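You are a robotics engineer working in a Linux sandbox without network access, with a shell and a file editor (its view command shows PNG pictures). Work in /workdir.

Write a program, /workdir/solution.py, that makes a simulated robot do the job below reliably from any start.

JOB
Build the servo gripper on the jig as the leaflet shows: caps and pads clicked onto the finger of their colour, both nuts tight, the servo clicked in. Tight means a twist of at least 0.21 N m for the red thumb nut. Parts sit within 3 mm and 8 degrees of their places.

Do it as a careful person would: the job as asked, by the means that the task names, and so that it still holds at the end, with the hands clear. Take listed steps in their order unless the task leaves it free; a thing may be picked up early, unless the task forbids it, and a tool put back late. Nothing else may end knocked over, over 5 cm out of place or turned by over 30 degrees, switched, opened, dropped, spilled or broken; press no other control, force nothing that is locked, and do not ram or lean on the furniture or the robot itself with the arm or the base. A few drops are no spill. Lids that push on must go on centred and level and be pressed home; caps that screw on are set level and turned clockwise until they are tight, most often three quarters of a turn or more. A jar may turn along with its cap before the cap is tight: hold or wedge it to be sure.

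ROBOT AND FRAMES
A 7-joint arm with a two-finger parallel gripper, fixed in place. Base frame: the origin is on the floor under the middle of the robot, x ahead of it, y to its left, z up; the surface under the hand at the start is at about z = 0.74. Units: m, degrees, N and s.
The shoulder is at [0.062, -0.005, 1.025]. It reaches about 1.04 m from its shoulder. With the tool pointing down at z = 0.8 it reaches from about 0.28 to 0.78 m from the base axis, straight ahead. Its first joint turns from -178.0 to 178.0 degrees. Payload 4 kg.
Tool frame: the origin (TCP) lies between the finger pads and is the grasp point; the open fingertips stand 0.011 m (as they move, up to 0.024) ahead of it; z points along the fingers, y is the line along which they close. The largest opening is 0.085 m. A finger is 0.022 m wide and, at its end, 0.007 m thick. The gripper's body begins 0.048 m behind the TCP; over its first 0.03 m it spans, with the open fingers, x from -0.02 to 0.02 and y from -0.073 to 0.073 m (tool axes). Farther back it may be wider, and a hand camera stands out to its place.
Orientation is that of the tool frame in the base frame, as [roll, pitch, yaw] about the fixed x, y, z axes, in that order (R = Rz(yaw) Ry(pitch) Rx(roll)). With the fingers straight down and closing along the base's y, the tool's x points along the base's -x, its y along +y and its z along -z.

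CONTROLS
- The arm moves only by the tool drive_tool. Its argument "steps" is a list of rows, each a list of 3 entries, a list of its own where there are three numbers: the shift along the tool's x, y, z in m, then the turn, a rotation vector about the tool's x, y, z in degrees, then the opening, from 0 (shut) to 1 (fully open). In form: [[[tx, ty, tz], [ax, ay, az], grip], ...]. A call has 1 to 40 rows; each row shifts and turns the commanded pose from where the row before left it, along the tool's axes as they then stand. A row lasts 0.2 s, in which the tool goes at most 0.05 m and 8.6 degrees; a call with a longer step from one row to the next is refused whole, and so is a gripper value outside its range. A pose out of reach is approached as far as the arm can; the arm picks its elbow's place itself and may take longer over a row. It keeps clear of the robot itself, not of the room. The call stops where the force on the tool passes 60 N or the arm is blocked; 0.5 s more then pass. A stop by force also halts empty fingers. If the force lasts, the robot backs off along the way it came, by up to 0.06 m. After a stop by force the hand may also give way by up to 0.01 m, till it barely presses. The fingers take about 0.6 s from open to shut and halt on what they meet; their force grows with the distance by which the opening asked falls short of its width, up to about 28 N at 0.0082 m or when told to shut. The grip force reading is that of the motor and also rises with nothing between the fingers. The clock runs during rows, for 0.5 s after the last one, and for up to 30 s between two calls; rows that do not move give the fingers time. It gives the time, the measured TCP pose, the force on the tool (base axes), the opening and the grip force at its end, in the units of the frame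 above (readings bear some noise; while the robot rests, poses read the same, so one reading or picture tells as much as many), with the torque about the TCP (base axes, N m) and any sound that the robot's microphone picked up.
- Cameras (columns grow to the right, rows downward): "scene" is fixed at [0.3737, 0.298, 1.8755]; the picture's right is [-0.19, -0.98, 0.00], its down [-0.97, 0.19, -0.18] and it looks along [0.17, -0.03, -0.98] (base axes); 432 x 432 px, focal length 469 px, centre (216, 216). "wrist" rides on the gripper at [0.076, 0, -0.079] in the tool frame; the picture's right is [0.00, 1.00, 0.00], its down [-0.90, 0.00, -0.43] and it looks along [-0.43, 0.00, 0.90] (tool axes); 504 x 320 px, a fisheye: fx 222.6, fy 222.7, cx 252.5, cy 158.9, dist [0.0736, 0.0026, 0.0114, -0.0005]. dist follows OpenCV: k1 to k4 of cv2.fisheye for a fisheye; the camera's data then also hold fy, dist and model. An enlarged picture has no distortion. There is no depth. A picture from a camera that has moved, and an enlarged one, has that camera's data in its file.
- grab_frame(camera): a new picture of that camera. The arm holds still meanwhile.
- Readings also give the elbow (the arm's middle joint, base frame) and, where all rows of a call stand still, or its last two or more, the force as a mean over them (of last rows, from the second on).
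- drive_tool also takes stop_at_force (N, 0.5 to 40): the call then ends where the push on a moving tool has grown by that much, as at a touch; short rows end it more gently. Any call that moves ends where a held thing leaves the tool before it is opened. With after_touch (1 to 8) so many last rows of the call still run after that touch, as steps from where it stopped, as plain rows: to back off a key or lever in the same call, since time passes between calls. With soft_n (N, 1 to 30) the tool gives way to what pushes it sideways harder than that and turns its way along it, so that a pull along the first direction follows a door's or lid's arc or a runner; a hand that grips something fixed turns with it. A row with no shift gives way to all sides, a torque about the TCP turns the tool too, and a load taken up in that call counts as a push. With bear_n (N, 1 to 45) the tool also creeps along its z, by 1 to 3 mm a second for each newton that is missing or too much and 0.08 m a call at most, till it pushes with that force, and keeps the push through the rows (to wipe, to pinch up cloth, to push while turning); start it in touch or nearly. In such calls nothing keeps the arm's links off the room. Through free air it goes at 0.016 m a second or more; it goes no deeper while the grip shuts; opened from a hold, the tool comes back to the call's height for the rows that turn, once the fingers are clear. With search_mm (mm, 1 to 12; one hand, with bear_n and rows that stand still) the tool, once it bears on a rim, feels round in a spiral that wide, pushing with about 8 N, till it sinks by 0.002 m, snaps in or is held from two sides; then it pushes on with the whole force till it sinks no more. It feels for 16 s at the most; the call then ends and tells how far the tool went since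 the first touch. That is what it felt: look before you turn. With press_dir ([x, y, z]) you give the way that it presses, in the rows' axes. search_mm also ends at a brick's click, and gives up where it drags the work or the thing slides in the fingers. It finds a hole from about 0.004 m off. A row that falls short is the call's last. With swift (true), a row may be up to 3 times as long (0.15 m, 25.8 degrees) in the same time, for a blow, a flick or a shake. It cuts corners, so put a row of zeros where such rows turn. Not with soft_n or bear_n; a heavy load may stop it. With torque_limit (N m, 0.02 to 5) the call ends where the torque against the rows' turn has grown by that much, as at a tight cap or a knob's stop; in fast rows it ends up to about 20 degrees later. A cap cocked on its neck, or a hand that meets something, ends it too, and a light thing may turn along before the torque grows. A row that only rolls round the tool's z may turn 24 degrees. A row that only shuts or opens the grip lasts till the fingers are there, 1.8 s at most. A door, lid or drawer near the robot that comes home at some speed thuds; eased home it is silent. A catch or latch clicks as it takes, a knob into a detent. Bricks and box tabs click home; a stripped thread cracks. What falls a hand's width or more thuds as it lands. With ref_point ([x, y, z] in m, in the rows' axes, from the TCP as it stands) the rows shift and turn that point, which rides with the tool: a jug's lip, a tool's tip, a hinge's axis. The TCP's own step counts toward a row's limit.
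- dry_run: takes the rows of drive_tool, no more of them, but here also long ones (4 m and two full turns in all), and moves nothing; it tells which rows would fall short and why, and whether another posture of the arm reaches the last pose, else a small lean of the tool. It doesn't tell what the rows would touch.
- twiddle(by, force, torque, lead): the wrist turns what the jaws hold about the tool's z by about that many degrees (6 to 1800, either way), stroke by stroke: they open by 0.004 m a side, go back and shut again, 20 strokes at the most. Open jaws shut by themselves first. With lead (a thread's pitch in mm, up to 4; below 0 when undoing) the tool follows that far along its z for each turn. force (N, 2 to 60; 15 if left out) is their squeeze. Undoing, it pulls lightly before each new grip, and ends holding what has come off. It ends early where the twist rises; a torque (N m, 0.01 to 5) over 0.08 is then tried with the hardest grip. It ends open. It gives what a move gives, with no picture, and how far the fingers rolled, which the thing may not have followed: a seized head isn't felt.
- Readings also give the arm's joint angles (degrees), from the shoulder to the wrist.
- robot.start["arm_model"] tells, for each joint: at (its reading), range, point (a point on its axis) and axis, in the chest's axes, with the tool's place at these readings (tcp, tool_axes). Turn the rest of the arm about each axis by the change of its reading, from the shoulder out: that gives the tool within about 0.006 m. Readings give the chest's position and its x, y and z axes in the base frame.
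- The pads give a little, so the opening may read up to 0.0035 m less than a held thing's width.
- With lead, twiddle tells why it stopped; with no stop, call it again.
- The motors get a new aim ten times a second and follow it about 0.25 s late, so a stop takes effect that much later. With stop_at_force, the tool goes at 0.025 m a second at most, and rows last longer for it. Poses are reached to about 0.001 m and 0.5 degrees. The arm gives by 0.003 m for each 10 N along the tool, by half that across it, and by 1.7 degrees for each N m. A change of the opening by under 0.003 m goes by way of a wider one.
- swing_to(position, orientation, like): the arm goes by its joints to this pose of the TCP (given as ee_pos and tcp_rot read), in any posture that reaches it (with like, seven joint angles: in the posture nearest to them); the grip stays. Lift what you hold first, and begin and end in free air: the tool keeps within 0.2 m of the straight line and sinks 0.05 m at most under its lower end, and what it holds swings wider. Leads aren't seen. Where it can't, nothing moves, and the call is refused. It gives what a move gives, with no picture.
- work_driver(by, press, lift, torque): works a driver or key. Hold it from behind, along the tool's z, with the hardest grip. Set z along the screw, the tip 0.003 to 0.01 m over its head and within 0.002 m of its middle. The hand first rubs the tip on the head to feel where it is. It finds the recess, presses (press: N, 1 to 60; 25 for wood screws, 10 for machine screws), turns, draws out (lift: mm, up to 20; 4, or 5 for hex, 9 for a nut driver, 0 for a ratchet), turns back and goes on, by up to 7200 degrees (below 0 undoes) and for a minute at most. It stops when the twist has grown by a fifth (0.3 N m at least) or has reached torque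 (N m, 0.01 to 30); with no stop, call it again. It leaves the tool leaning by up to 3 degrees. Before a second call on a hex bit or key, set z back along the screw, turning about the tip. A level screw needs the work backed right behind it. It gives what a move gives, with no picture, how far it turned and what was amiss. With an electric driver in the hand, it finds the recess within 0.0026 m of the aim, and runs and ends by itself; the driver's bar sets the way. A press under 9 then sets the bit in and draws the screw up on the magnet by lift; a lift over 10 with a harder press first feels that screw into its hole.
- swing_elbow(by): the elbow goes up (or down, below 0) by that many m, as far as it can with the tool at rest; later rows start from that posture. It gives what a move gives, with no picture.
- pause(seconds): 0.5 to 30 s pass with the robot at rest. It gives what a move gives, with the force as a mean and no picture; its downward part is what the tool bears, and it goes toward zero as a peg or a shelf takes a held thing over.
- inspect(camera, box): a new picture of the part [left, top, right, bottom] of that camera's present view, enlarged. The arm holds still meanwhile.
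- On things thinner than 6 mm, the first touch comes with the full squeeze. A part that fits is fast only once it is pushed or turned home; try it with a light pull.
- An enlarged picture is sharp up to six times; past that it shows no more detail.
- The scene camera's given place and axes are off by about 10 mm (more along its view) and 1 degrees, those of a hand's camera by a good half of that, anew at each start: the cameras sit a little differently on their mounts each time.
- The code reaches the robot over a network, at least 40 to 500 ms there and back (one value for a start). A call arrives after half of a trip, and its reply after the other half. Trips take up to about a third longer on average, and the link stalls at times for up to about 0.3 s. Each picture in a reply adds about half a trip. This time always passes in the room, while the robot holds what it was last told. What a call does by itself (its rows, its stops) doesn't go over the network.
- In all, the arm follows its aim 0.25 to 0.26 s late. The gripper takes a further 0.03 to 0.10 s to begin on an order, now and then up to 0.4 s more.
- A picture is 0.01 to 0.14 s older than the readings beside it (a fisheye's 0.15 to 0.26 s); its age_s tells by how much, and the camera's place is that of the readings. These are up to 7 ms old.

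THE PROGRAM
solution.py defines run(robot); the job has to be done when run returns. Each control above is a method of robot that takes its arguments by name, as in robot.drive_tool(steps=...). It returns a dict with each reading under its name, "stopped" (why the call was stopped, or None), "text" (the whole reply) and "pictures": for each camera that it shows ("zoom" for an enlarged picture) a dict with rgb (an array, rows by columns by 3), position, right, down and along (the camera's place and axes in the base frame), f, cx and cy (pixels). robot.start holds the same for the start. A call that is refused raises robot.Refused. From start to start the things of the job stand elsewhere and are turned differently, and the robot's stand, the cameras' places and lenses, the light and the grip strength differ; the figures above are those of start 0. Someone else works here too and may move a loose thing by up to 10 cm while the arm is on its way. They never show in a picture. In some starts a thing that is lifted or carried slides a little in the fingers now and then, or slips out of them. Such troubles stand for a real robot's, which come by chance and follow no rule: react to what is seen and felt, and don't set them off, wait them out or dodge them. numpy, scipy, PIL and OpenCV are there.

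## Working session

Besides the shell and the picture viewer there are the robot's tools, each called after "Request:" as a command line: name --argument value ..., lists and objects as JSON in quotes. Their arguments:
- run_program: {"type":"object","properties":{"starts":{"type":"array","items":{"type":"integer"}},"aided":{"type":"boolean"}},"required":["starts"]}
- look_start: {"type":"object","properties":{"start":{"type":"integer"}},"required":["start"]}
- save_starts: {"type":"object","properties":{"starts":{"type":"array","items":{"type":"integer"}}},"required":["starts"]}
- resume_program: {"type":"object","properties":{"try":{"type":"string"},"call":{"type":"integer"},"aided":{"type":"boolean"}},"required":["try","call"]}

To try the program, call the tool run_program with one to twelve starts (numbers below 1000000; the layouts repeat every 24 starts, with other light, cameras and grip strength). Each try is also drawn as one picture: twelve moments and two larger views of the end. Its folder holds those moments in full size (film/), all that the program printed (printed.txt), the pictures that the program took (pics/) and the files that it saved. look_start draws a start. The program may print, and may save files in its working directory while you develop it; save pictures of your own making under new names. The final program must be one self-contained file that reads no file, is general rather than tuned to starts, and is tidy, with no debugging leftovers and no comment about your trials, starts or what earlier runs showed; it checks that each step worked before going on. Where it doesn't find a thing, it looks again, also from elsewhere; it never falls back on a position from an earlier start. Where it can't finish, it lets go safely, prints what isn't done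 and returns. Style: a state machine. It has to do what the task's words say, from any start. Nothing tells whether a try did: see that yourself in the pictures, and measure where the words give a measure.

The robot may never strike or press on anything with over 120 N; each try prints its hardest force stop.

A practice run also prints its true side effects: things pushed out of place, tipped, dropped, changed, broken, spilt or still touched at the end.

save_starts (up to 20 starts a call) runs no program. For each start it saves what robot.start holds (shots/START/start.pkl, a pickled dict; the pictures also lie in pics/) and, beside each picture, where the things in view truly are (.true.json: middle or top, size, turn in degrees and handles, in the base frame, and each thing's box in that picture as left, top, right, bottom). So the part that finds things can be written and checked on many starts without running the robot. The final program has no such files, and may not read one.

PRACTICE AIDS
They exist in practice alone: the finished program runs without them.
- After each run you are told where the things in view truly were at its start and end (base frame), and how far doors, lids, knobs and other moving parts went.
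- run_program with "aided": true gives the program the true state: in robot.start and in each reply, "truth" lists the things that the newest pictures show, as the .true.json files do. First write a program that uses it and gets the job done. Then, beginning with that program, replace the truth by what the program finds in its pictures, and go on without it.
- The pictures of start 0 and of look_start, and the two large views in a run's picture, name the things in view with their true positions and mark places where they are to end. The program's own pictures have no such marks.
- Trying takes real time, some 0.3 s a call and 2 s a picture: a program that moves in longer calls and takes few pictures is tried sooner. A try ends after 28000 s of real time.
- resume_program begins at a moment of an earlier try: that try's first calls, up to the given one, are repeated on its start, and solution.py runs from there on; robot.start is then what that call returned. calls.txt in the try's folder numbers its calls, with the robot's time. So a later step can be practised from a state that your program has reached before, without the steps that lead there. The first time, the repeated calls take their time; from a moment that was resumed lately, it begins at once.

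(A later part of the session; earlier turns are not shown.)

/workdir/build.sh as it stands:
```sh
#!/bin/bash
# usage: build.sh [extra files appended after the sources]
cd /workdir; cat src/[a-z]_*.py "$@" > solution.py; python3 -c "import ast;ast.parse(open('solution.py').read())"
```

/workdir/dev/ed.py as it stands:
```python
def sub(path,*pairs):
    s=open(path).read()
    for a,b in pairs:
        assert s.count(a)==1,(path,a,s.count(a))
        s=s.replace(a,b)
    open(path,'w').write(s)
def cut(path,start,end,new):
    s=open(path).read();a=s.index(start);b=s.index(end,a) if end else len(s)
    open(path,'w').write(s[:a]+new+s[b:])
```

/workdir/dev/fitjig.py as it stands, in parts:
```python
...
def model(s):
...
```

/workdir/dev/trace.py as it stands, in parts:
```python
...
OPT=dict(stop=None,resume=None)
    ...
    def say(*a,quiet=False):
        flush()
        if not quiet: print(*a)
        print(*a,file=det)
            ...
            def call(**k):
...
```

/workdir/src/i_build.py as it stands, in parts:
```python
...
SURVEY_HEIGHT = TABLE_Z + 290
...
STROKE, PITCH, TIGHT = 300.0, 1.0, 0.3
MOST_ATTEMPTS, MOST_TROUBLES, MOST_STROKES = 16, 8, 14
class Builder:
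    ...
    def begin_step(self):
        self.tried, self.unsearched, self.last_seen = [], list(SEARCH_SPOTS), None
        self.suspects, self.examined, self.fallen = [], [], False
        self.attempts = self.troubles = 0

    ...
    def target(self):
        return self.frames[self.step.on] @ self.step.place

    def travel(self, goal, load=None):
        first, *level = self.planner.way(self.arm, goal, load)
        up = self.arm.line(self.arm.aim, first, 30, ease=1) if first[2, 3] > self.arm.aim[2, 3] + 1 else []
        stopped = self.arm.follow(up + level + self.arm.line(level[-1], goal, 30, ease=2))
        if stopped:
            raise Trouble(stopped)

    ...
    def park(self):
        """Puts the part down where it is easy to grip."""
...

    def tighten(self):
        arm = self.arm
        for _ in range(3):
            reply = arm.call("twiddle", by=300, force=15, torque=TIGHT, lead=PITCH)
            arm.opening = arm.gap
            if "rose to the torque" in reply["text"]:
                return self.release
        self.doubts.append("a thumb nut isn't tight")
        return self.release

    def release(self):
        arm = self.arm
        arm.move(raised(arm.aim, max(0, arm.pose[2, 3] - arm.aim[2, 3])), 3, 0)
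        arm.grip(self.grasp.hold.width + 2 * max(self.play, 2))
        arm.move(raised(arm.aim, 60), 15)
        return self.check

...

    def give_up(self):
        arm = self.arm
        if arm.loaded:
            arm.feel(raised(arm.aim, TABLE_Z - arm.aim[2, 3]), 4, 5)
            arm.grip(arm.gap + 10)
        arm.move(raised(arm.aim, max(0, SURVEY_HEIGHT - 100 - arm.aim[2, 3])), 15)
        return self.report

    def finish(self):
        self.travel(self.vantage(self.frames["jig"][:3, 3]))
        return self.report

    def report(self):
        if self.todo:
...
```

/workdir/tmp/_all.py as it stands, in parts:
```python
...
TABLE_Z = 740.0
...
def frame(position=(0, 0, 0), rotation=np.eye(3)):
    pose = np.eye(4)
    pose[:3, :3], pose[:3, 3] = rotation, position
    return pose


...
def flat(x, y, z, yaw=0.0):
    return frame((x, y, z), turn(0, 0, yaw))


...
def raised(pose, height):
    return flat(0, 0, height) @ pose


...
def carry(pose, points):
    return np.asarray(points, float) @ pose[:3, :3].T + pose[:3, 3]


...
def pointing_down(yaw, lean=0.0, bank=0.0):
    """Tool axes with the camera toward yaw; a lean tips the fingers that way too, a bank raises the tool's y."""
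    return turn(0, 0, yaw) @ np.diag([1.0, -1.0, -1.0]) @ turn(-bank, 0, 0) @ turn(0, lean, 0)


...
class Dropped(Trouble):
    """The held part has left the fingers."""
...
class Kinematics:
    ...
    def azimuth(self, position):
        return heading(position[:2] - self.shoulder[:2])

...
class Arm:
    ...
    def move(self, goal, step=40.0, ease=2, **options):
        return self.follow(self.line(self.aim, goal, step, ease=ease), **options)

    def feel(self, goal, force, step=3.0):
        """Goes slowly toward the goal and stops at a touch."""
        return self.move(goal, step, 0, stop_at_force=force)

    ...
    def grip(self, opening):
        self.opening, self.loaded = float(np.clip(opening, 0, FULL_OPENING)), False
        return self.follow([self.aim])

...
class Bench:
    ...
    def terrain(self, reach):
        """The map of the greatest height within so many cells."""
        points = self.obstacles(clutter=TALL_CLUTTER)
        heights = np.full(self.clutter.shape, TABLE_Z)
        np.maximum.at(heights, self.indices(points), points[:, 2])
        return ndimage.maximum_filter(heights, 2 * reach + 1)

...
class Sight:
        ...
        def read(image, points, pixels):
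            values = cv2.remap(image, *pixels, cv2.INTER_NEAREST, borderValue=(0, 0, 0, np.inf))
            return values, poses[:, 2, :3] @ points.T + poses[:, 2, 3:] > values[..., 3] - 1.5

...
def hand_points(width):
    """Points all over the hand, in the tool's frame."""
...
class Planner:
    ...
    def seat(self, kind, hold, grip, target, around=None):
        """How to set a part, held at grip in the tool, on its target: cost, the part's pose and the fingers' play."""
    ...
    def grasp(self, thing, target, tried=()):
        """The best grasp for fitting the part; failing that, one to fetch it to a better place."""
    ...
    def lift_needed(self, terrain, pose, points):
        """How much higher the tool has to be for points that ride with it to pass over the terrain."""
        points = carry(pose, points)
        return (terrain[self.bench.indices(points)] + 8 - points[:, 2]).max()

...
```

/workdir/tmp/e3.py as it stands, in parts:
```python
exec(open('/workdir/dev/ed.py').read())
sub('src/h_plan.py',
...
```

```bash
cd /workdir; grep -h twiddle runs/015_start2[4589]/detail.txt runs/017_start24/detail.txt | sed 's/aim\[[^]]*\]//' | cut -c1-330 | head -24; cat dev/nutx.py; ls runs/015_start24 runs/015_start24/film | head -50
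```

```text
   #820 1670s twiddle F[-0.3 -0.8 -0.3] Tz -0.04 g40.8 rel[0.2 0.8 0.2 -0.0 -0.2 13.0]  q7 -8 fingers rolled: 11.0 / strokes: 2 / stopped: the twist at the wrist rose to the torque asked for
   #840 1701s twiddle F[1.0 0.2 0.4] Tz 0.00 g40.8 rel[-0.4 1.4 0.1 0.1 -0.4 14.5]  q7 -9 fingers rolled: 2.0 / strokes: 2 / stopped: the twist at the wrist rose to the torque asked for
   #897 1842s twiddle F[-0.6 0.7 0.6] Tz 0.03 g41.3 rel[0.4 0.1 -0.4 0.1 -0.6 -78.0]  q7 66 fingers rolled: 17.0 / strokes: 2 / stopped: the twist at the wrist rose to the torque asked for
   #917 1875s twiddle F[0.3 1.0 0.0] Tz 0.00 g41.4 rel[-0.0 -0.2 -0.3 -0.0 -0.6 -41.7]  q7 36 fingers rolled: 21.0 / strokes: 2 / stopped: the twist at the wrist rose to the torque asked for
   #954 2186s twiddle F[0.4 0.2 -1.4] Tz 0.00 g40.8 rel[0.2 1.0 -0.2 0.4 0.1 18.0]  q7 -28 fingers rolled: 11.0 / strokes: 2 / stopped: the twist at the wrist rose to the torque asked for
   #974 2221s twiddle F[0.3 -0.4 0.9] Tz 0.00 g41.3 rel[0.3 1.0 -1.0 0.6 0.1 13.5]  q7 -24 fingers rolled: 2.0 / strokes: 2 / stopped: the twist at the wrist rose to the torque asked for
   #1028 2367s twiddle F[0.1 -0.5 0.6] Tz 0.01 g40.7 rel[0.8 -0.9 -0.1 0.1 -0.0 28.3]  q7 -23 fingers rolled: 11.0 / strokes: 2 / stopped: the twist at the wrist rose to the torque asked for
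   #1048 2405s twiddle F[-1.4 0.5 -0.3] Tz 0.01 g40.8 rel[0.5 -0.8 -1.4 -0.1 -0.4 41.6]  q7 -33 fingers rolled: 0.0 / strokes: 2 / stopped: the twist at the wrist rose to the torque asked for
   #871 1719s twiddle F[0.9 -0.3 0.8] Tz -0.02 g40.9 rel[-0.0 0.1 -0.1 0.1 -0.2 -4.3]  q7 -20 fingers rolled: 1.0 / strokes: 2 / stopped: the twist at the wrist rose to the torque asked for
   #891 1750s twiddle F[0.4 -0.1 0.5] Tz 0.00 g41.0 rel[0.7 -0.1 -0.3 0.4 -0.3 -4.8]  q7 -19 fingers rolled: 2.0 / strokes: 2 / stopped: the twist at the wrist rose to the torque asked for
   #944 1880s twiddle F[0.0 0.5 -0.3] Tz -0.02 g41.3 rel[-1.2 -0.6 1.2 -0.0 -0.4 13.0]  q7 -18 fingers rolled: 11.0 / strokes: 2 / stopped: the twist at the wrist rose to the torque asked for
   #964 1911s twiddle F[-0.2 -0.3 -0.1] Tz -0.01 g40.8 rel[-1.9 -1.5 1.6 -0.0 -0.3 51.5]  q7 -48 fingers rolled: 22.0 / strokes: 2 / stopped: the twist at the wrist rose to the torque asked for
   #843 1934s twiddle F[-0.9 -0.4 -0.2] Tz -0.03 g41.3 rel[1.0 0.7 0.5 -0.0 0.1 10.2]  q7 -26 fingers rolled: 1.0 / strokes: 2 / stopped: the twist at the wrist rose to the torque asked for
   #863 1972s twiddle F[-0.7 -0.2 0.5] Tz -0.02 g41.2 rel[1.1 0.3 -0.2 -0.1 -0.2 8.9]  q7 -25 fingers rolled: 2.0 / strokes: 2 / stopped: the twist at the wrist rose to the torque asked for
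   #964 2228s twiddle F[0.0 0.0 -0.8] Tz 0.01 g40.7 rel[0.4 -0.3 0.4 0.5 -0.0 27.8]  q7 -24 fingers rolled: 11.0 / strokes: 2 / stopped: the twist at the wrist rose to the torque asked for
   #984 2265s twiddle F[-0.5 -1.2 0.4] Tz -0.04 g41.0 rel[0.4 -0.5 -0.1 0.3 0.1 41.4]  q7 -35 fingers rolled: 1.0 / strokes: 2 / stopped: the twist at the wrist rose to the torque asked for
def yaws():
    r=robot.inspect(camera='wrist',box=[210,150,295,260]);p=B.arm.pose[:2,3]/1e3
    return [t['yaw'] for t in r['truth'] if 'nut' in t['name'] and np.linalg.norm(p-t['centre'][:2])<0.02]
def tw(**k):
    r=robot.twiddle(**k);t=' / '.join(l for l in r['text'].split('\n') if l.startswith(('fingers','strokes','stopped','heard')))
    print(list(k.values()),t.replace('the twist at the wrist','..'),'q7',r['joint angles'][6],'nut',yaws())
def roll(n,a):
    r=robot.drive_tool(steps=[[[0,0,0],[0,0,0],0]]);out=[];print('  grip',r['grasp_force'])
    for _ in range(n):
        r=robot.drive_tool(steps=[[[0,0,0],[0,0,a],0]]);out.append(f"{r['torque'][2]:.2f}/{r['finger_gap']*1e3:.1f}/{yaws()}")
    print('roll',a,' '.join(out));robot.drive_tool(steps=[[[0,0,0],[0,0,0],0.45]]);print('  open',yaws())
def tighten():
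    print('start',yaws())
    tw(by=300,force=15,torque=0.3,lead=1.0)
    tw(by=300,force=15,torque=0.3,lead=1.0)
    roll(6,3)
    tw(by=300,force=15,torque=0.4,lead=1.0)
    tw(by=300,force=15,torque=0.4,lead=1.0)
    roll(4,3)
    roll(12,-4)
    tw(by=300,force=40,torque=0.3,lead=1.0)
    tw(by=300,force=40,torque=0.5,lead=1.0)
    tw(by=300,force=40,torque=0.7,lead=1.0)
    tw(by=300,force=60,torque=1.0,lead=1.0)
    roll(12,-4)
B.tighten=tighten
runs/015_start24:
calls.txt
detail.txt
film
film.png
log.pkl
pics
printed.txt
snap0.pkl
snap1.pkl
snap10.pkl
snap11.pkl
snap12.pkl
snap13.pkl
snap14.pkl
snap15.pkl
snap16.pkl
snap17.pkl
snap18.pkl
snap19.pkl
snap2.pkl
snap20.pkl
snap3.pkl
snap4.pkl
snap5.pkl
snap6.pkl
snap7.pkl
snap8.pkl
snap9.pkl
solution.py
start.pkl

runs/015_start24/film:
00_0s.png
01_34s.png
02_132s.png
03_208s.png
04_293s.png
05_419s.png
06_657s.png
07_918s.png
08_1135s.png
09_1328s.png
10_1656s.png
11_1937s.png
```

```bash
cd /workdir; cat > tmp/e4.py <<'E'
exec(open('/workdir/dev/ed.py').read())
cut('src/i_build.py','    def tighten(self):','    def release(self):','''    def tighten(self):
        """Twists the nut till it has withstood the full torque twice in a row."""
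        arm, withstood = self.arm, 0
        for _ in range(6):
            reply = arm.call("twiddle", by=300, force=15, torque=TIGHT, lead=PITCH)
            arm.opening = arm.gap
            withstood = withstood + 1 if "rose to the torque" in reply["text"] else 0
            if withstood == 2:
                return self.release
        self.doubts.append("a thumb nut may not be tight")
        return self.release

''')
cut('src/i_build.py','    def give_up(self):','    def finish(self):','''    def give_up(self):
        """Puts down what is held, on a free place or else where it is, and takes the hand clear."""
        arm = self.arm
        if arm.loaded and self.troubles == MOST_TROUBLES + 1:
            arm.move(raised(arm.aim, 30), 10)
            self.park()
        elif arm.loaded:
            arm.feel(raised(arm.aim, TABLE_Z - arm.aim[2, 3]), 4, 5)
            arm.grip(arm.gap + 10)
        arm.move(raised(arm.aim, max(0, SURVEY_HEIGHT - 100 - arm.aim[2, 3])), 15)
        return self.report

''')
E
python3 tmp/e4.py; cat > dev/pocket.py <<'E'
rng=np.random.default_rng(int(abs(robot.start['ee_pos'][0]*1e5)));normal=B.carry_over;seen=set()
def carry_over():
    kind=B.step.kind
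    if len(B.todo) in seen or kind.radius>12: return normal()
    seen.add(len(B.todo))
    x,y=((49,36),(45,82))[rng.integers(2)]+rng.normal(size=2)*2;tilt=rng.choice([0,45,50])
    cost,B.place,play=B.planner.seat(kind,B.grasp.hold,B.grip,B.target)
    tool=frame((0,0,0),pointing_down(B.model.azimuth(B.target[:3,3])+rng.uniform(-30,30),tilt))
    tool=flat(*(carry(B.frames['jig'],(x,y,46))-carry(tool@B.grip,kind.core)))@tool
    if B.planner.lift_needed(B.bench.terrain(1),tool,hand_points(30))>6: tool=raised(tool,B.planner.lift_needed(B.bench.terrain(1),tool,hand_points(30))-6)
    B.travel(tool,(kind,B.grip));B.arm.grip(B.arm.gap+14)
    say(f'    FORCED DROP at {x:.0f} {y:.0f} tilt {tilt}')
    raise Dropped('forced')
quit=B.give_up
def give_up():
    if B.arm.loaded: return quit()
    B.todo.pop(0);B.begin_step();return B.choose
B.carry_over,B.give_up=carry_over,give_up
E
cat > dev/opt.py <<'E'
STATES='find_jig calibrate survey search look_round examine rescue unwind choose approach pick park carry_over align insert click screw tighten release check finish lost recover give_up'.split()
OPT.update(chars=110,only=[0,2,4,7,12,13,14,15],hook='/workdir/dev/pocket.py')
E
./build.sh dev/trace.py
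```

```text
(no output)
```

Request:
run_program --starts '[32,33,34,35,24,25]'

```text
start 32: the program ran to its end; ended at 2156 s after 778 calls; force stops 0; side effects: none; picture: runs/018_start32/film.png
truly, at the start (base frame, m): black palm plate middle [0.272, 0.386, 0.759], turned -41.0 degrees; orange finger middle [0.496, 0.157, 0.754], turned -52.0 degrees; orange gear arm middle [0.668, 0.318, 0.745], turned -3.0 degrees; white link middle [0.649, -0.086, 0.745], turned 109.0 degrees; green finger middle [0.134, 0.547, 0.754], turned 111.0 degrees; green gear arm middle [0.369, 0.547, 0.745], turned 148.0 degrees; white link middle [0.329, 0.659, 0.745], turned -94.0 degrees; brass pinion middle [0.631, 0.155, 0.749], turned -139.0 degrees; blue cover plate middle [0.207, 0.473, 0.747], turned -49.0 degrees; metal spacer middle [0.721, 0.135, 0.746], turned -144.0 degrees; metal spacer middle [0.561, 0.249, 0.746], turned 125.0 degrees; orange retaining cap middle [0.396, 0.151, 0.747], turned -175.0 degrees; orange retaining cap middle [0.823, 0.079, 0.747], turned 75.0 degrees; orange fingertip pad middle [0.721, 0.218, 0.75], turned 93.0 degrees; green retaining cap middle [0.608, 0.098, 0.747], turned 65.0 degrees; green retaining cap middle [0.603, 0.263, 0.747], turned 104.0 degrees
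truly, at the end (base frame, m): black palm plate middle [0.435, 0.322, 0.767], turned -45.0 degrees; orange finger middle [0.539, 0.338, 0.762], turned -45.0 degrees; orange gear arm middle [0.467, 0.293, 0.764], turned -45.0 degrees; white link middle [0.512, 0.328, 0.764], turned -20.0 degrees; green finger middle [0.134, 0.547, 0.754], turned 111.0 degrees; green gear arm middle [0.369, 0.547, 0.745], turned 148.0 degrees; white link middle [0.329, 0.659, 0.745], turned -94.0 degrees; brass pinion middle [0.631, 0.155, 0.749], turned -139.0 degrees; blue cover plate middle [0.207, 0.473, 0.747], turned -49.0 degrees; metal spacer middle [0.378, 0.266, 0.764], turned -22.0 degrees; metal spacer middle [0.48, 0.316, 0.754], turned 28.0 degrees; orange retaining cap middle [0.507, 0.282, 0.776], turned -133.0 degrees; orange retaining cap middle [0.542, 0.317, 0.776], turned -142.0 degrees; orange fingertip pad middle [0.721, 0.218, 0.75], turned 93.0 degrees; green retaining cap middle [0.608, 0.098, 0.747], turned 65.0 degrees; green retaining cap middle [0.603, 0.263, 0.747], turned 104.0 degrees
    find_jig calibrate survey
    12 palm @37: insert
    13 orange finger @56: insert
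    14 orange gear arm @80: park insert
    15 link @113: insert insert
    FORCED DROP at 47 81 tilt 45
    16 orange cap @148: lost <1.30 180d z22> rescue park unwind <1.58 180d z14> rescue park unwind <1.22 90d z8> rescue park unwind <1.30 0d z-0> insert
    FORCED DROP at 44 86 tilt 50
   REFUSED swing_to it found no way there; nothing moved
   REFUSED swing_to it found no way there; nothing moved
   REFUSED swing_to it found no way there; nothing moved
    17 orange cap @258: park lost <1.36 180d z22> rescue park unwind <1.56 180d z14> rescue park unwind <1.17 90d z8> rescue park unwind <1.21 90d z8> rescue park unwind <1.25 90d z8> rescue park unwind <1.27 90d z8> rescue park unwind <1.23 90d z8> rescue park unwind <1.21 90d z8> rescue park unwind <1.25 90d z8> rescue park unwind <1.22 90d z8> rescue park unwind <1.21 90d z8> rescue park unwind <1.52 180d z14> rescue park unwind <1.29 0d z-0> insert
    FORCED DROP at 50 37 tilt 50
    18 spacer @573: lost <0.65 0d z8> rescue <0.67 0d z8> rescue <0.58 0d z8> rescue recover(the fallen spacer can't be gripped) <0.60 0d z8> rescue recover(the fallen spacer can't be gripped) <0.59 0d z8> rescue recover(the fallen spacer can't be gripped) <0.58 0d z8> rescue recover(the fallen spacer can't be gripped) <0.56 0d z8> rescue recover(the fallen spacer can't be gripped) <0.61 0d z8> rescue recover(the fallen spacer can't be gripped) <0.61 0d z8> rescue <0.63 0d z8> rescue recover(the fallen spacer can't be gripped) <0.59 0d z8> rescue give_up(the fallen spacer can't be gripped)
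    FORCED DROP at 47 77 tilt 50
    19 spacer @713: lost <0.76 90d z25> rescue park unwind <0.99 0d z0> insert
The gripper is built.
    20 end @777: finish
END done 20 calls 778 pics 136 real 2259

start 33: the program ran to its end; ended at 2131 s after 935 calls; force stops 0; side effects: none; picture: runs/018_start33/film.png
truly, at the start (base frame, m): black palm plate middle [0.293, 0.355, 0.759], turned -44.0 degrees; orange finger middle [0.573, 0.115, 0.754], turned 136.0 degrees; orange gear arm middle [0.727, 0.219, 0.745], turned -35.0 degrees; white link middle [0.897, 0.203, 0.745], turned 45.0 degrees; green finger middle [0.377, 0.688, 0.754], turned 53.0 degrees; green gear arm middle [0.421, 0.488, 0.745], turned -31.0 degrees; white link middle [0.356, 0.582, 0.745], turned -39.0 degrees; brass pinion middle [0.673, 0.391, 0.749], turned 165.0 degrees; blue cover plate middle [0.249, 0.491, 0.747], turned -61.0 degrees; metal spacer middle [0.627, 0.227, 0.746], turned 73.0 degrees; metal spacer middle [0.806, 0.172, 0.746], turned -15.0 degrees; orange retaining cap middle [0.444, 0.068, 0.747], turned 7.0 degrees; orange retaining cap middle [0.719, 0.129, 0.747], turned 45.0 degrees; orange fingertip pad middle [0.639, 0.012, 0.75], turned -139.0 degrees; green retaining cap middle [0.706, 0.022, 0.747], turned -145.0 degrees; green retaining cap middle [0.817, 0.116, 0.747], turned -1.0 degrees
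truly, at the end (base frame, m): black palm plate middle [0.47, 0.286, 0.767], turned -45.0 degrees; orange finger middle [0.574, 0.302, 0.762], turned -45.0 degrees; orange gear arm middle [0.502, 0.257, 0.764], turned -45.0 degrees; white link middle [0.897, 0.203, 0.745], turned 45.0 degrees; green finger middle [0.377, 0.688, 0.754], turned 53.0 degrees; green gear arm middle [0.421, 0.488, 0.745], turned -31.0 degrees; white link middle [0.546, 0.293, 0.764], turned 160.0 degrees; brass pinion middle [0.673, 0.391, 0.749], turned 165.0 degrees; blue cover plate middle [0.249, 0.491, 0.747], turned -61.0 degrees; metal spacer middle [0.526, 0.343, 0.764], turned -97.0 degrees; metal spacer middle [0.545, 0.311, 0.754], turned -7.0 degrees; orange retaining cap middle [0.577, 0.281, 0.776], turned -21.0 degrees; orange retaining cap middle [0.542, 0.246, 0.776], turned 62.0 degrees; orange fingertip pad middle [0.639, 0.012, 0.75], turned -139.0 degrees; green retaining cap middle [0.706, 0.022, 0.747], turned -145.0 degrees; green retaining cap middle [0.817, 0.116, 0.747], turned -1.0 degrees
    find_jig calibrate survey
    12 palm @37: insert
    13 orange finger @57: insert
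    14 orange gear arm @76: insert
    15 link @96: insert
    FORCED DROP at 44 83 tilt 0
    16 orange cap @117: lost <1.05 0d z8> rescue <1.14 0d z8> rescue <1.12 0d z8> rescue <1.14 0d z7> rescue <1.22 0d z8> rescue <1.10 90d z15> rescue <1.10 90d z15> rescue <1.11 90d z16> rescue <1.08 90d z16> rescue park <1.55 180d z14> rescue park unwind <1.29 0d z-1> insert
    FORCED DROP at 43 80 tilt 50
    17 orange cap @327: lost <1.22 0d z8> rescue <1.22 0d z8> rescue <1.24 0d z8> rescue <1.21 0d z8> rescue <1.27 0d z8> rescue <1.22 0d z8> rescue <1.22 0d z7> rescue <1.25 0d z8> rescue <1.23 0d z8> rescue <1.27 0d z7> rescue <1.23 0d z8> rescue <1.26 0d z7> rescue <1.22 0d z8> rescue park <1.35 0d z-1> insert
    FORCED DROP at 50 33 tilt 50
    18 spacer @575: lost <0.56 0d z8> rescue <0.56 0d z8> rescue <0.50 0d z8> rescue <0.55 0d z8> rescue park <1.03 0d z0> insert
    FORCED DROP at 43 85 tilt 0
   #813 1824s d1 F[-0.1 -0.5 -0.1] Tz 0.01 g0.0 rel[0.6 -0.4 -0.9 -0.1 -0.0 0.2] q7 33 stopped in row 1: the held thing left the tool; the commanded pose is now the measured one
   #923 2105s d1 F[-0.3 -0.4 0.5] Tz 0.00 g0.2 rel[-0.8 -0.1 -0.5 -0.1 -0.2 -0.1] q7 28 stopped in row 1: the held thing left the tool; the commanded pose is now the measured one
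    19 spacer @694: park lost <0.63 0d z8> rescue <0.62 1d z8> rescue <0.65 0d z8> rescue <0.61 0d z8> rescue <0.60 0d z8> rescue <0.59 0d z8> rescue <0.65 0d z8> rescue <0.61 0d z8> rescue <0.63 0d z8> rescue <0.60 0d z8> rescue <0.65 0d z8> rescue <0.60 0d z8> rescue <0.55 0d z8> rescue give_up(the spacer can't be taken and fitted)
The gripper is built.
    20 end @934: finish
END done 20 calls 935 pics 175 real 2606

start 34: the program ran to its end; ended at 1190 s after 539 calls; force stops 0; side effects: none; picture: runs/018_start34/film.png
truly, at the start (base frame, m): black palm plate middle [0.366, 0.282, 0.759], turned -95.0 degrees; orange finger middle [0.293, 0.125, 0.754], turned 176.0 degrees; orange gear arm middle [0.543, -0.08, 0.745], turned -98.0 degrees; white link middle [0.629, -0.004, 0.745], turned -75.0 degrees; green finger middle [0.335, 0.539, 0.754], turned -7.0 degrees; green gear arm middle [0.571, 0.345, 0.745], turned 130.0 degrees; white link middle [0.461, 0.474, 0.745], turned -1.0 degrees; brass pinion middle [0.303, -0.083, 0.749], turned 78.0 degrees; blue cover plate middle [0.375, 0.377, 0.747], turned -81.0 degrees; metal spacer middle [0.605, -0.318, 0.746], turned -118.0 degrees; metal spacer middle [0.435, 0.004, 0.746], turned -178.0 degrees; orange retaining cap middle [0.454, -0.325, 0.747], turned 86.0 degrees; orange retaining cap middle [0.707, -0.213, 0.747], turned 123.0 degrees; orange fingertip pad middle [0.29, -0.013, 0.75], turned -17.0 degrees; green retaining cap middle [0.384, -0.279, 0.747], turned -13.0 degrees; green retaining cap middle [0.373, -0.003, 0.747], turned -177.0 degrees
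truly, at the end (base frame, m): black palm plate middle [0.435, 0.12, 0.767], turned -90.0 degrees; orange finger middle [0.52, 0.057, 0.762], turned -90.0 degrees; orange gear arm middle [0.437, 0.076, 0.764], turned -90.0 degrees; white link middle [0.494, 0.07, 0.764], turned -65.0 degrees; green finger middle [0.335, 0.539, 0.754], turned -7.0 degrees; green gear arm middle [0.571, 0.345, 0.745], turned 130.0 degrees; white link middle [0.461, 0.474, 0.745], turned -1.0 degrees; brass pinion middle [0.303, -0.083, 0.749], turned 78.0 degrees; blue cover plate middle [0.375, 0.377, 0.747], turned -81.0 degrees; metal spacer middle [0.513, 0.079, 0.754], turned -59.0 degrees; metal spacer middle [0.355, 0.119, 0.764], turned 121.0 degrees; orange retaining cap middle [0.508, 0.04, 0.776], turned 97.0 degrees; orange retaining cap middle [0.458, 0.04, 0.776], turned 135.0 degrees; orange fingertip pad middle [0.29, -0.013, 0.75], turned -17.0 degrees; green retaining cap middle [0.384, -0.279, 0.747], turned -13.0 degrees; green retaining cap middle [0.373, -0.003, 0.747], turned -177.0 degrees
    find_jig calibrate survey
    12 palm @34: insert
    13 orange finger @56: park unwind insert
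    14 orange gear arm @90: insert
    15 link @112: insert
   #143 259s d16 F[-0.4 -0.4 -0.3] Tz 0.03 g15.8 at[487 37 811] q7 47 out of reach, approached as far as the arm can: row 12 (row 12: joint 4 at its end (1 is at the shoulder); sho
    16 orange cap @133: recover(out of reach) park insert
   #188 331s d17 F[0.4 0.0 0.2] Tz 0.02 g16.0 at[460 -29 812] q7 81 out of reach, approached as far as the arm can: row 11 (row 11: joint 4 at its end (1 is at the shoulder); sho
    17 orange cap @172: recover(out of reach) park unwind insert insert
    FORCED DROP at 48 81 tilt 0
   #475 1057s d1 F[-0.3 0.4 -0.2] Tz -0.01 g0.0 rel[-1.0 -0.5 -0.8 -0.1 -0.1 -0.1] q7 23 stopped in row 1: the held thing left the tool; the commanded pose is now the measured one
    18 spacer @227: lost <0.77 0d z8> rescue <0.74 0d z8> rescue <0.72 0d z8> rescue <0.71 0d z8> rescue <0.72 0d z8> rescue unwind <0.71 1d z8> rescue unwind <0.84 0d z8> rescue <0.83 0d z8> rescue <0.82 0d z8> rescue <0.80 0d z8> rescue unwind <0.80 0d z8> rescue <0.78 0d z7> rescue recover(the fallen spacer can't be gripped) <0.79 0d z8> rescue <0.80 0d z8> rescue <0.83 0d z8> rescue <0.84 0d z8> rescue give_up(the spacer can't be taken and fitted)
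   #508 1127s d13 F[-0.7 -1.0 0.7] Tz 0.01 g15.7 at[497 51 818] q7 49 out of reach, approached as far as the arm can: row 9 (row 9: joint 4 at its end (1 is at the shoulder); short
    19 spacer @486: park recover(out of reach) park unwind insert
The gripper is built.
    20 end @538: finish
END done 20 calls 539 pics 90 real 1394

start 35: the program ran to its end; ended at 3929 s after 1387 calls; force stops 0; side effects: none; picture: runs/018_start35/film.png
truly, at the start (base frame, m): black palm plate middle [0.291, 0.491, 0.759], turned -54.0 degrees; orange finger middle [0.497, 0.202, 0.754], turned -41.0 degrees; orange gear arm middle [0.628, 0.31, 0.745], turned -54.0 degrees; white link middle [0.774, 0.192, 0.745], turned 86.0 degrees; green finger middle [0.116, 0.607, 0.754], turned -83.0 degrees; green gear arm middle [0.403, 0.639, 0.745], turned 111.0 degrees; white link middle [0.211, 0.717, 0.745], turned 168.0 degrees; brass pinion middle [0.849, 0.26, 0.749], turned -16.0 degrees; blue cover plate middle [0.208, 0.535, 0.747], turned -44.0 degrees; metal spacer middle [0.676, 0.168, 0.746], turned 48.0 degrees; metal spacer middle [0.604, 0.394, 0.746], turned -84.0 degrees; orange retaining cap middle [0.623, 0.205, 0.747], turned -26.0 degrees; orange retaining cap middle [0.643, 0.138, 0.747], turned 170.0 degrees; orange fingertip pad middle [0.514, 0.128, 0.75], turned 63.0 degrees; green retaining cap middle [0.688, 0.211, 0.747], turned -29.0 degrees; green retaining cap middle [0.454, 0.248, 0.747], turned 31.0 degrees
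truly, at the end (base frame, m): black palm plate middle [0.435, 0.393, 0.767], turned -45.0 degrees; orange finger middle [0.539, 0.408, 0.762], turned -45.0 degrees; orange gear arm middle [0.467, 0.363, 0.764], turned -45.0 degrees; white link middle [0.512, 0.399, 0.764], turned -20.0 degrees; green finger middle [0.116, 0.607, 0.754], turned -83.0 degrees; green gear arm middle [0.403, 0.639, 0.745], turned 111.0 degrees; white link middle [0.211, 0.717, 0.745], turned 168.0 degrees; brass pinion middle [0.849, 0.26, 0.749], turned -16.0 degrees; blue cover plate middle [0.208, 0.535, 0.747], turned -44.0 degrees; metal spacer middle [0.511, 0.384, 0.756], turned -20.0 degrees; metal spacer middle [0.492, 0.377, 0.754], turned 139.0 degrees; orange retaining cap middle [0.507, 0.352, 0.776], turned -69.0 degrees; orange retaining cap middle [0.516, 0.416, 0.756], turned 171.0 degrees; orange fingertip pad middle [0.514, 0.128, 0.75], turned 63.0 degrees; green retaining cap middle [0.688, 0.211, 0.747], turned -29.0 degrees; green retaining cap middle [0.454, 0.248, 0.747], turned 31.0 degrees
    find_jig calibrate survey
    12 palm @37: insert
    13 orange finger @59: unwind insert
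    14 orange gear arm @92: insert
    15 link @111: park insert
    FORCED DROP at 45 83 tilt 0
    16 orange cap @144: lost <1.11 0d z8> rescue <1.20 0d z8> rescue <1.23 0d z8> rescue <1.22 0d z8> rescue <1.03 0d z8> rescue <1.13 0d z8> rescue <1.13 0d z8> rescue <1.17 0d z8> rescue <1.10 0d z7> rescue <1.01 0d z8> rescue <1.07 0d z8> rescue <1.03 0d z8> rescue <1.03 0d z8> rescue <1.01 0d z8> rescue park <1.36 0d z-0> insert
    FORCED DROP at 44 80 tilt 50
    17 orange cap @412: lost <1.12 90d z16> rescue <1.00 91d z16> rescue <1.12 90d z17> rescue <1.10 90d z16> rescue <0.95 90d z16> rescue <1.17 91d z16> rescue <1.12 90d z16> rescue <0.94 90d z16> rescue <1.21 90d z16> rescue <0.96 90d z16> rescue <1.24 90d z16> rescue <0.98 90d z16> rescue <1.24 90d z16> rescue <1.03 90d z15> rescue <1.25 90d z16> rescue <1.19 90d z16> rescue give_up(the orange cap can't be taken and fitted)
    FORCED DROP at 49 39 tilt 50
    18 spacer @670: lost <0.47 90d z16> rescue <0.44 90d z16> rescue <0.37 89d z16> rescue <0.26 90d z17> rescue <0.30 90d z16> rescue <0.29 90d z16> rescue <0.26 90d z16> rescue <0.26 90d z17> rescue <0.25 90d z16> search <-0.00 88d z36> <0.15 90d z36> <0.04 0d z11> <0.05 90d z18> search <0.07 90d z16> <0.06 60d z38> <-0.01 61d z44> search <-0.01 90d z15> <-0.01 89d z19> search search <0.19 90d z19> search <-0.03 60d z44> search <0.11 90d z16> <0.12 90d z17> search <0.06 48d z14> search <-0.03 90d z16> search search <0.07 90d z16> <-0.03 90d z16> search <0.18 90d z7> <0.17 90d z8> <0.19 90d z8> unwind search <0.17 90d z9> unwind <0.01 90d z18> <0.02 90d z8> search <-0.15 90d z16> search <0.13 90d z18> search <0.17 90d z8> search <0.16 90d z9> search <0.16 90d z8> <0.11 90d z9> search give_up(no spacer is found that the hand can take)
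    FORCED DROP at 51 36 tilt 45
    19 spacer @1136: lost <0.69 0d z8> rescue <0.75 0d z8> rescue <0.74 0d z8> rescue <0.69 0d z8> rescue <0.74 0d z8> rescue <0.72 0d z8> rescue <0.74 0d z8> rescue <0.75 0d z8> rescue <0.76 0d z8> rescue <0.69 0d z8> rescue <0.75 0d z8> rescue <0.74 0d z8> rescue <0.74 0d z8> rescue <0.75 0d z8> rescue <0.73 0d z8> rescue <0.75 1d z8> rescue give_up(the spacer can't be taken and fitted)
The gripper is built.
    20 end @1386: finish
END done 20 calls 1387 pics 313 real 4414

start 24: the program ran to its end; ended at 2020 s after 849 calls; force stops 0; side effects: none; picture: runs/018_start24/film.png
truly, at the start (base frame, m): black palm plate middle [0.524, 0.331, 0.759], turned -77.0 degrees; orange finger middle [0.503, -0.003, 0.754], turned -93.0 degrees; orange gear arm middle [0.719, 0.017, 0.745], turned 7.0 degrees; white link middle [0.65, -0.093, 0.745], turned -99.0 degrees; green finger middle [0.612, 0.562, 0.754], turned -94.0 degrees; green gear arm middle [0.73, 0.421, 0.745], turned -143.0 degrees; white link middle [0.79, 0.548, 0.745], turned 115.0 degrees; brass pinion middle [0.535, -0.206, 0.749], turned -95.0 degrees; blue cover plate middle [0.565, 0.437, 0.747], turned -85.0 degrees; metal spacer middle [0.732, -0.114, 0.746], turned -107.0 degrees; metal spacer middle [0.61, -0.032, 0.746], turned -174.0 degrees; orange retaining cap middle [0.628, 0.017, 0.747], turned 168.0 degrees; orange retaining cap middle [0.451, -0.105, 0.747], turned 32.0 degrees; orange fingertip pad middle [0.464, 0.25, 0.75], turned -45.0 degrees; green retaining cap middle [0.427, -0.149, 0.747], turned 113.0 degrees; green retaining cap middle [0.829, -0.116, 0.747], turned 62.0 degrees
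truly, at the end (base frame, m): black palm plate middle [0.585, 0.17, 0.767], turned -90.0 degrees; orange finger middle [0.669, 0.108, 0.762], turned -89.0 degrees; orange gear arm middle [0.587, 0.126, 0.764], turned -91.0 degrees; white link middle [0.644, 0.12, 0.764], turned 114.0 degrees; green finger middle [0.612, 0.562, 0.754], turned -94.0 degrees; green gear arm middle [0.73, 0.421, 0.745], turned -143.0 degrees; white link middle [0.79, 0.548, 0.745], turned 115.0 degrees; brass pinion middle [0.535, -0.206, 0.749], turned -95.0 degrees; blue cover plate middle [0.565, 0.437, 0.747], turned -85.0 degrees; metal spacer middle [1.021, -0.025, 0.748], turned -3.0 degrees; metal spacer middle [0.666, 0.17, 0.764], turned -105.0 degrees; orange retaining cap middle [0.607, 0.09, 0.776], turned -149.0 degrees; orange retaining cap middle [0.657, 0.09, 0.776], turned 121.0 degrees; orange fingertip pad middle [0.464, 0.25, 0.75], turned -45.0 degrees; green retaining cap middle [0.427, -0.149, 0.747], turned 113.0 degrees; green retaining cap middle [0.829, -0.116, 0.747], turned 62.0 degrees
    find_jig calibrate survey
    12 palm @37: insert
    13 orange finger @59: insert
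    14 orange gear arm @92: insert
    15 link @113: insert
    FORCED DROP at 51 38 tilt 45
    16 orange cap @137: lost <1.05 0d z7> rescue recover(the fallen orange cap can't be gripped) <1.06 0d z7> rescue recover(the fallen orange cap can't be gripped) <1.06 0d z7> rescue recover(the fallen orange cap can't be gripped) <1.07 0d z7> rescue park <1.37 0d z-1> insert
    FORCED DROP at 43 79 tilt 50
   #279 589s d14 F[-0.1 -0.3 -0.3] Tz 0.03 g0.1 at[671 124 814] q7 11 stopped in row 1: the held thing left the tool; the commanded pose is now the measured one
    17 orange cap @232: lost <1.26 143d z22> rescue unwind <1.35 180d z22> rescue park lost <1.62 180d z22> rescue park unwind <1.64 180d z14> rescue park unwind <1.23 90d z7> rescue park unwind <1.31 0d z-1> insert
    FORCED DROP at 42 81 tilt 45
    18 spacer @378: lost <0.03 90d z21> <0.03 90d z36> <0.09 90d z16> <0.05 0d z39> search <-0.02 90d z16> <0.83 90d z7> rescue park <0.86 90d z7> rescue park unwind <1.09 0d z-0> insert
    FORCED DROP at 51 37 tilt 45
   #615 1421s d16 F[-0.2 0.6 -0.5] Tz 0.04 g0.0 at[610 83 823] q7 -27 stopped in row 7: the held thing left the tool; the commanded pose is now the measured one
   #825 1933s d19 F[-0.6 0.1 0.5] Tz 0.02 g85.4 at[841 -67 812] q7 -31 out of reach, approached as far as the arm can: row 10 (row 10: joint 4 at its end (1 is at the shoulder); sho
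    19 spacer @511: lost <0.37 90d z15> rescue recover(the fallen spacer can't be gripped) <0.37 90d z16> rescue recover(the fallen spacer can't be gripped) <0.42 90d z16> rescue recover(the fallen spacer can't be gripped) <0.36 90d z17> rescue recover(the fallen spacer can't be gripped) <0.35 90d z16> rescue <0.41 90d z16> rescue <0.37 90d z16> rescue park lost <0.03 66d z44> <0.08 90d z16> <0.05 90d z36> <-0.02 90d z46> <0.01 90d z16> search <0.05 62d z36> <0.20 90d z8> search <-0.03 90d z26> <0.05 90d z16> <0.06 90d z16> search <-0.08 90d z16> <0.06 90d z16> <0.06 90d z16> search <0.00 90d z16> <0.05 89d z17> <0.04 90d z18> search <0.12 90d z8> <0.16 89d z8> <0.12 90d z8> <0.67 90d z8> rescue recover(out of reach) search <0.99 90d z8> rescue recover(the fallen spacer can't be gripped) <1.02 90d z8> rescue give_up(the fallen spacer can't be gripped)
The gripper is built.
    20 end @848: finish
END done 20 calls 849 pics 198 real 2525

start 25: the program ran to its end; ended at 2766 s after 1004 calls; force stops 1, the hardest at 60 N; side effects: none; picture: runs/018_start25/film.png
truly, at the start (base frame, m): black palm plate middle [0.225, 0.515, 0.759], turned -47.0 degrees; orange finger middle [0.444, 0.188, 0.754], turned -45.0 degrees; orange gear arm middle [0.52, 0.311, 0.745], turned -63.0 degrees; white link middle [0.647, 0.372, 0.745], turned 101.0 degrees; green finger middle [0.067, 0.655, 0.754], turned -43.0 degrees; green gear arm middle [0.348, 0.681, 0.745], turned -153.0 degrees; white link middle [0.304, 0.805, 0.745], turned 146.0 degrees; brass pinion middle [0.599, 0.153, 0.749], turned 61.0 degrees; blue cover plate middle [0.14, 0.591, 0.747], turned -56.0 degrees; metal spacer middle [0.417, 0.277, 0.746], turned -51.0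 degrees; orange fingertip pad middle [0.234, 0.317, 0.75], turned -111.0 degrees; green retaining cap middle [0.542, 0.178, 0.747], turned 143.0 degrees; green fingertip pad middle [0.515, 0.142, 0.75], turned -19.0 degrees; red thumb nut middle [0.617, 0.233, 0.748], turned 111.0 degrees; red thumb nut middle [0.521, 0.538, 0.748], turned 146.0 degrees; gripper servo middle [0.678, 0.19, 0.759], turned 57.0 degrees
truly, at the end (base frame, m): black palm plate middle [0.364, 0.393, 0.767], turned -45.0 degrees; orange finger middle [0.468, 0.409, 0.762], turned -45.0 degrees; orange gear arm middle [0.396, 0.364, 0.764], turned -45.0 degrees; white link middle [0.441, 0.4, 0.764], turned -20.0 degrees; green finger middle [0.067, 0.655, 0.754], turned -43.0 degrees; green gear arm middle [0.348, 0.681, 0.745], turned -153.0 degrees; white link middle [0.304, 0.805, 0.745], turned 146.0 degrees; brass pinion middle [0.599, 0.153, 0.749], turned 61.0 degrees; blue cover plate middle [0.14, 0.591, 0.747], turned -56.0 degrees; metal spacer middle [0.432, 0.377, 0.754], turned 52.0 degrees; metal spacer middle [0.42, 0.45, 0.764], turned -67.0 degrees; orange retaining cap middle [0.414, 0.388, 0.755], turned -68.0 degrees; orange retaining cap middle [0.452, 0.425, 0.755], turned -49.0 degrees; orange fingertip pad middle [0.234, 0.317, 0.75], turned -111.0 degrees; green retaining cap middle [0.396, 0.232, 0.747], turned -109.0 degrees; green retaining cap middle [0.542, 0.178, 0.747], turned 143.0 degrees
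    find_jig calibrate survey
    12 palm @37: insert
    13 orange finger @60: insert
    14 orange gear arm @79: insert
    15 link @102: insert insert
    FORCED DROP at 44 82 tilt 0
    16 orange cap @131: lost <1.33 0d z7> rescue <1.19 0d z8> rescue <1.12 0d z8> rescue <1.14 0d z7> rescue <1.03 0d z8> rescue <1.06 0d z7> rescue <1.09 0d z8> rescue <1.34 0d z8> rescue <1.33 0d z8> rescue <1.32 0d z7> rescue <1.33 0d z8> rescue <1.33 0d z7> rescue <1.33 0d z8> rescue <1.33 0d z8> rescue <1.31 0d z7> rescue <1.33 0d z8> rescue give_up(the orange cap can't be taken and fitted)
    FORCED DROP at 49 38 tilt 45
   #471 1192s d1 F[1.0 -0.3 -0.5] Tz -0.01 g0.0 rel[0.2 -0.1 -2.7 -0.2 0.2 0.0] q7 -129 stopped in row 1: the force on the tool passed its limit at 60 N (the readings are from after the stop); the c
    17 orange cap @379: park lost <1.09 0d z7> rescue <1.13 0d z8> rescue unwind <1.18 0d z7> rescue <1.25 0d z7> rescue <1.26 0d z7> rescue <1.27 0d z8> rescue <1.30 0d z8> rescue <1.25 0d z7> rescue <1.23 0d z7> rescue <1.21 0d z7> rescue <1.19 0d z8> rescue <1.10 0d z7> rescue <1.07 1d z7> rescue <1.00 0d z7> rescue <1.00 0d z8> rescue give_up(the orange cap can't be taken and fitted)
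    FORCED DROP at 48 36 tilt 0
    18 spacer @637: lost <0.56 90d z16> rescue recover(the fallen spacer can't be gripped) <0.57 90d z16> rescue <0.58 90d z16> rescue <0.53 90d z15> rescue park unwind <1.21 0d z-0> insert
    FORCED DROP at 52 33 tilt 0
    19 spacer @748: lost <0.76 0d z8> rescue <0.75 0d z8> rescue <0.74 0d z8> rescue <0.75 0d z8> rescue <0.76 0d z8> rescue <0.75 0d z8> rescue <0.76 0d z8> rescue <0.75 0d z8> rescue <0.75 0d z8> rescue <0.76 1d z8> rescue <0.74 0d z8> rescue <0.76 0d z8> rescue <0.74 0d z8> rescue <0.75 0d z8> rescue <0.72 0d z8> rescue <0.76 0d z8> rescue give_up(the spacer can't be taken and fitted)
The gripper is built.
    20 end @1003: finish
END done 20 calls 1004 pics 194 real 3281
```

```bash
cd /workdir/runs; awk '/^== 17 /,/^== 18 /' 018_start33/detail.txt | awk '/pick builds/{p=1} /choose|park/{p=0} p' | sed 's/aim\[[^]]*\]//; s/Tz [-0-9.]* //' | cut -c1-120 | awk '/pick/{print;next} {a[NR]=$0} / d1 .* g[0-9]\.[0-9] | d1 .* g1[0-9]\.[0-9] |STOP/{print}' | head -60; grep -B8 -A3 "#471 " 018_start25/detail.txt | sed 's/aim\[[^]]*\]//' | cut -c1-150
```

```text
  pick builds=True cost 0.1 lean 0 twist 7 open 26 hold [0 0]
   #336 716s d1 F[-0.9 -0.1 0.1] g15.8 rel[-0.3 -0.5 -1.7 -0.1 -0.1 -0.4]  q7 1 
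  pick builds=False cost 17.9 lean 15 twist -53 open 28 hold [0 0]
   #357 768s d6 F[-0.7 0.0 0.9] g28.7 rel[-1.2 -1.8 -6.9 0.1 -0.1 -0.0]  q7 -43 STOP6
  pick builds=False cost 19.2 lean 15 twist 132 open 28 hold [0 0]
   #372 809s d6 F[-0.6 0.4 1.3] g28.4 rel[0.6 -0.0 -7.1 -0.0 -0.0 0.1]  q7 121 STOP6
  pick builds=False cost 19.6 lean 15 twist -52 open 28 hold [0 0]
   #388 851s d6 F[0.3 0.0 1.0] g27.6 rel[0.3 -1.6 -7.3 0.3 0.2 -0.0]  q7 -58 STOP5
  pick builds=False cost 21.1 lean 15 twist -52 open 28 hold [0 0]
   #403 892s d6 F[-0.2 0.0 0.9] g27.6 rel[-0.0 0.2 -6.2 0.0 0.1 -0.0]  q7 -59 STOP6
  pick builds=False cost 20.9 lean 15 twist 122 open 28 hold [0 0]
   #419 933s d6 F[-0.3 -0.4 1.2] g28.0 rel[1.0 -0.5 -6.1 0.1 -0.2 0.1]  q7 113 STOP6
  pick builds=False cost 21.2 lean 15 twist 127 open 28 hold [0 0]
   #433 970s d6 F[-0.1 -0.1 0.6] g28.4 rel[-0.4 0.5 -7.1 -0.0 -0.0 0.2]  q7 89 STOP5
  pick builds=False cost 22.4 lean 15 twist -32 open 24 hold [0 0]
   #448 1004s d6 F[0.5 0.1 0.5] g24.3 rel[0.0 -0.2 -6.5 -0.0 0.2 0.1]  q7 -38 STOP6
  pick builds=False cost 23.9 lean 15 twist -52 open 28 hold [0 0]
   #462 1037s d6 F[-0.1 0.3 0.8] g28.3 rel[-0.3 -0.0 -7.2 -0.0 0.0 -0.1]  q7 -41 STOP6
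  pick builds=False cost 24.2 lean 15 twist 148 open 24 hold [0 0]
   #477 1073s d6 F[-0.7 0.5 0.7] g23.8 rel[1.2 0.6 -6.5 0.1 -0.0 -0.1]  q7 106 STOP6
  pick builds=False cost 24.3 lean 15 twist 134 open 28 hold [0 0]
   #493 1112s d6 F[0.4 0.0 1.8] g28.6 rel[-0.4 1.6 -5.7 0.2 0.1 -0.1]  q7 96 STOP6
  pick builds=False cost 21.2 lean 15 twist -38 open 24 hold [0 0]
   #508 1146s d6 F[1.0 2.8 0.4] g24.0 rel[0.8 -0.7 -2.5 -0.1 0.3 0.0]  q7 -30 STOP6
  pick builds=False cost 20.0 lean 15 twist -63 open 28 hold [0 0]
   #523 1180s d6 F[-0.2 0.0 0.9] g27.9 rel[-0.2 -1.3 -6.7 -0.1 0.2 -0.2]  q7 -49 STOP6
  pick builds=False cost 25.0 lean 15 twist -28 open 21 hold [0 0]
   #539 1215s d1 F[-0.5 -0.7 0.7] g16.1 rel[0.3 1.6 -0.1 -0.1 0.2 0.3]  q7 -23 
  pick builds=True cost 0.2 lean 0 twist 11 open 26 hold [0 0]
   #561 1254s d1 F[-0.3 -0.5 0.3] g15.6 rel[-0.7 -0.8 -0.0 -0.1 0.3 0.0]  q7 7 
   #567 1262s d1 F[0.3 -1.4 -0.6] g15.6 rel[0.2 0.4 -10.1 -0.1 -0.1 0.3]  q7 -2 
   #465 1165s pause F[-0.2 0.2 -0.4] Tz -0.01 g85.3 at[427 382 820]  q7 -1 
    fit19 pic90 orange cap score 1.25 tilt 0 at 47 28 6 spot 53 31 6
  rescue
  pick builds=False cost 49.6 lean 0 twist -157 open 28 hold [0 0]
   #467 1184s d26 F[0.6 -1.1 1.5] Tz -0.02 g27.4 rel[-0.7 -0.5 -75.9 0.2 -0.1 0.0]  q7 -132 
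   #468 1187s d13 F[-0.3 0.2 0.2] Tz 0.00 g27.4 rel[-1.0 0.4 -14.2 0.2 -0.1 0.0]  q7 -129 
   #469 1188s d1 F[-0.1 0.4 0.6] Tz 0.01 g27.4 rel[-0.0 0.7 -14.3 0.2 -0.1 0.0]  q7 -129 
   #470 1190s d6 F[0.3 -0.1 -0.1] Tz 0.01 g27.4 rel[-0.1 -0.2 0.5 -0.2 0.1 0.0]  q7 -128 
   #471 1192s d1 F[1.0 -0.3 -0.5] Tz -0.01 g0.0 rel[0.2 -0.1 -2.7 -0.2 0.2 0.0]  q7 -129 stopped in row 1: the force on the tool passed its limit at 6
   #472 1193s d1 F[0.5 -0.2 -0.4] Tz -0.03 g27.9 rel[-0.3 -0.1 -2.6 -0.2 0.1 0.0]  q7 -129 
   #473 1195s d4 F[-0.4 -0.4 0.7] Tz -0.02 g27.9 rel[0.4 -0.1 -74.8 -0.1 -0.2 -0.0]  q7 -132 
  choose
```

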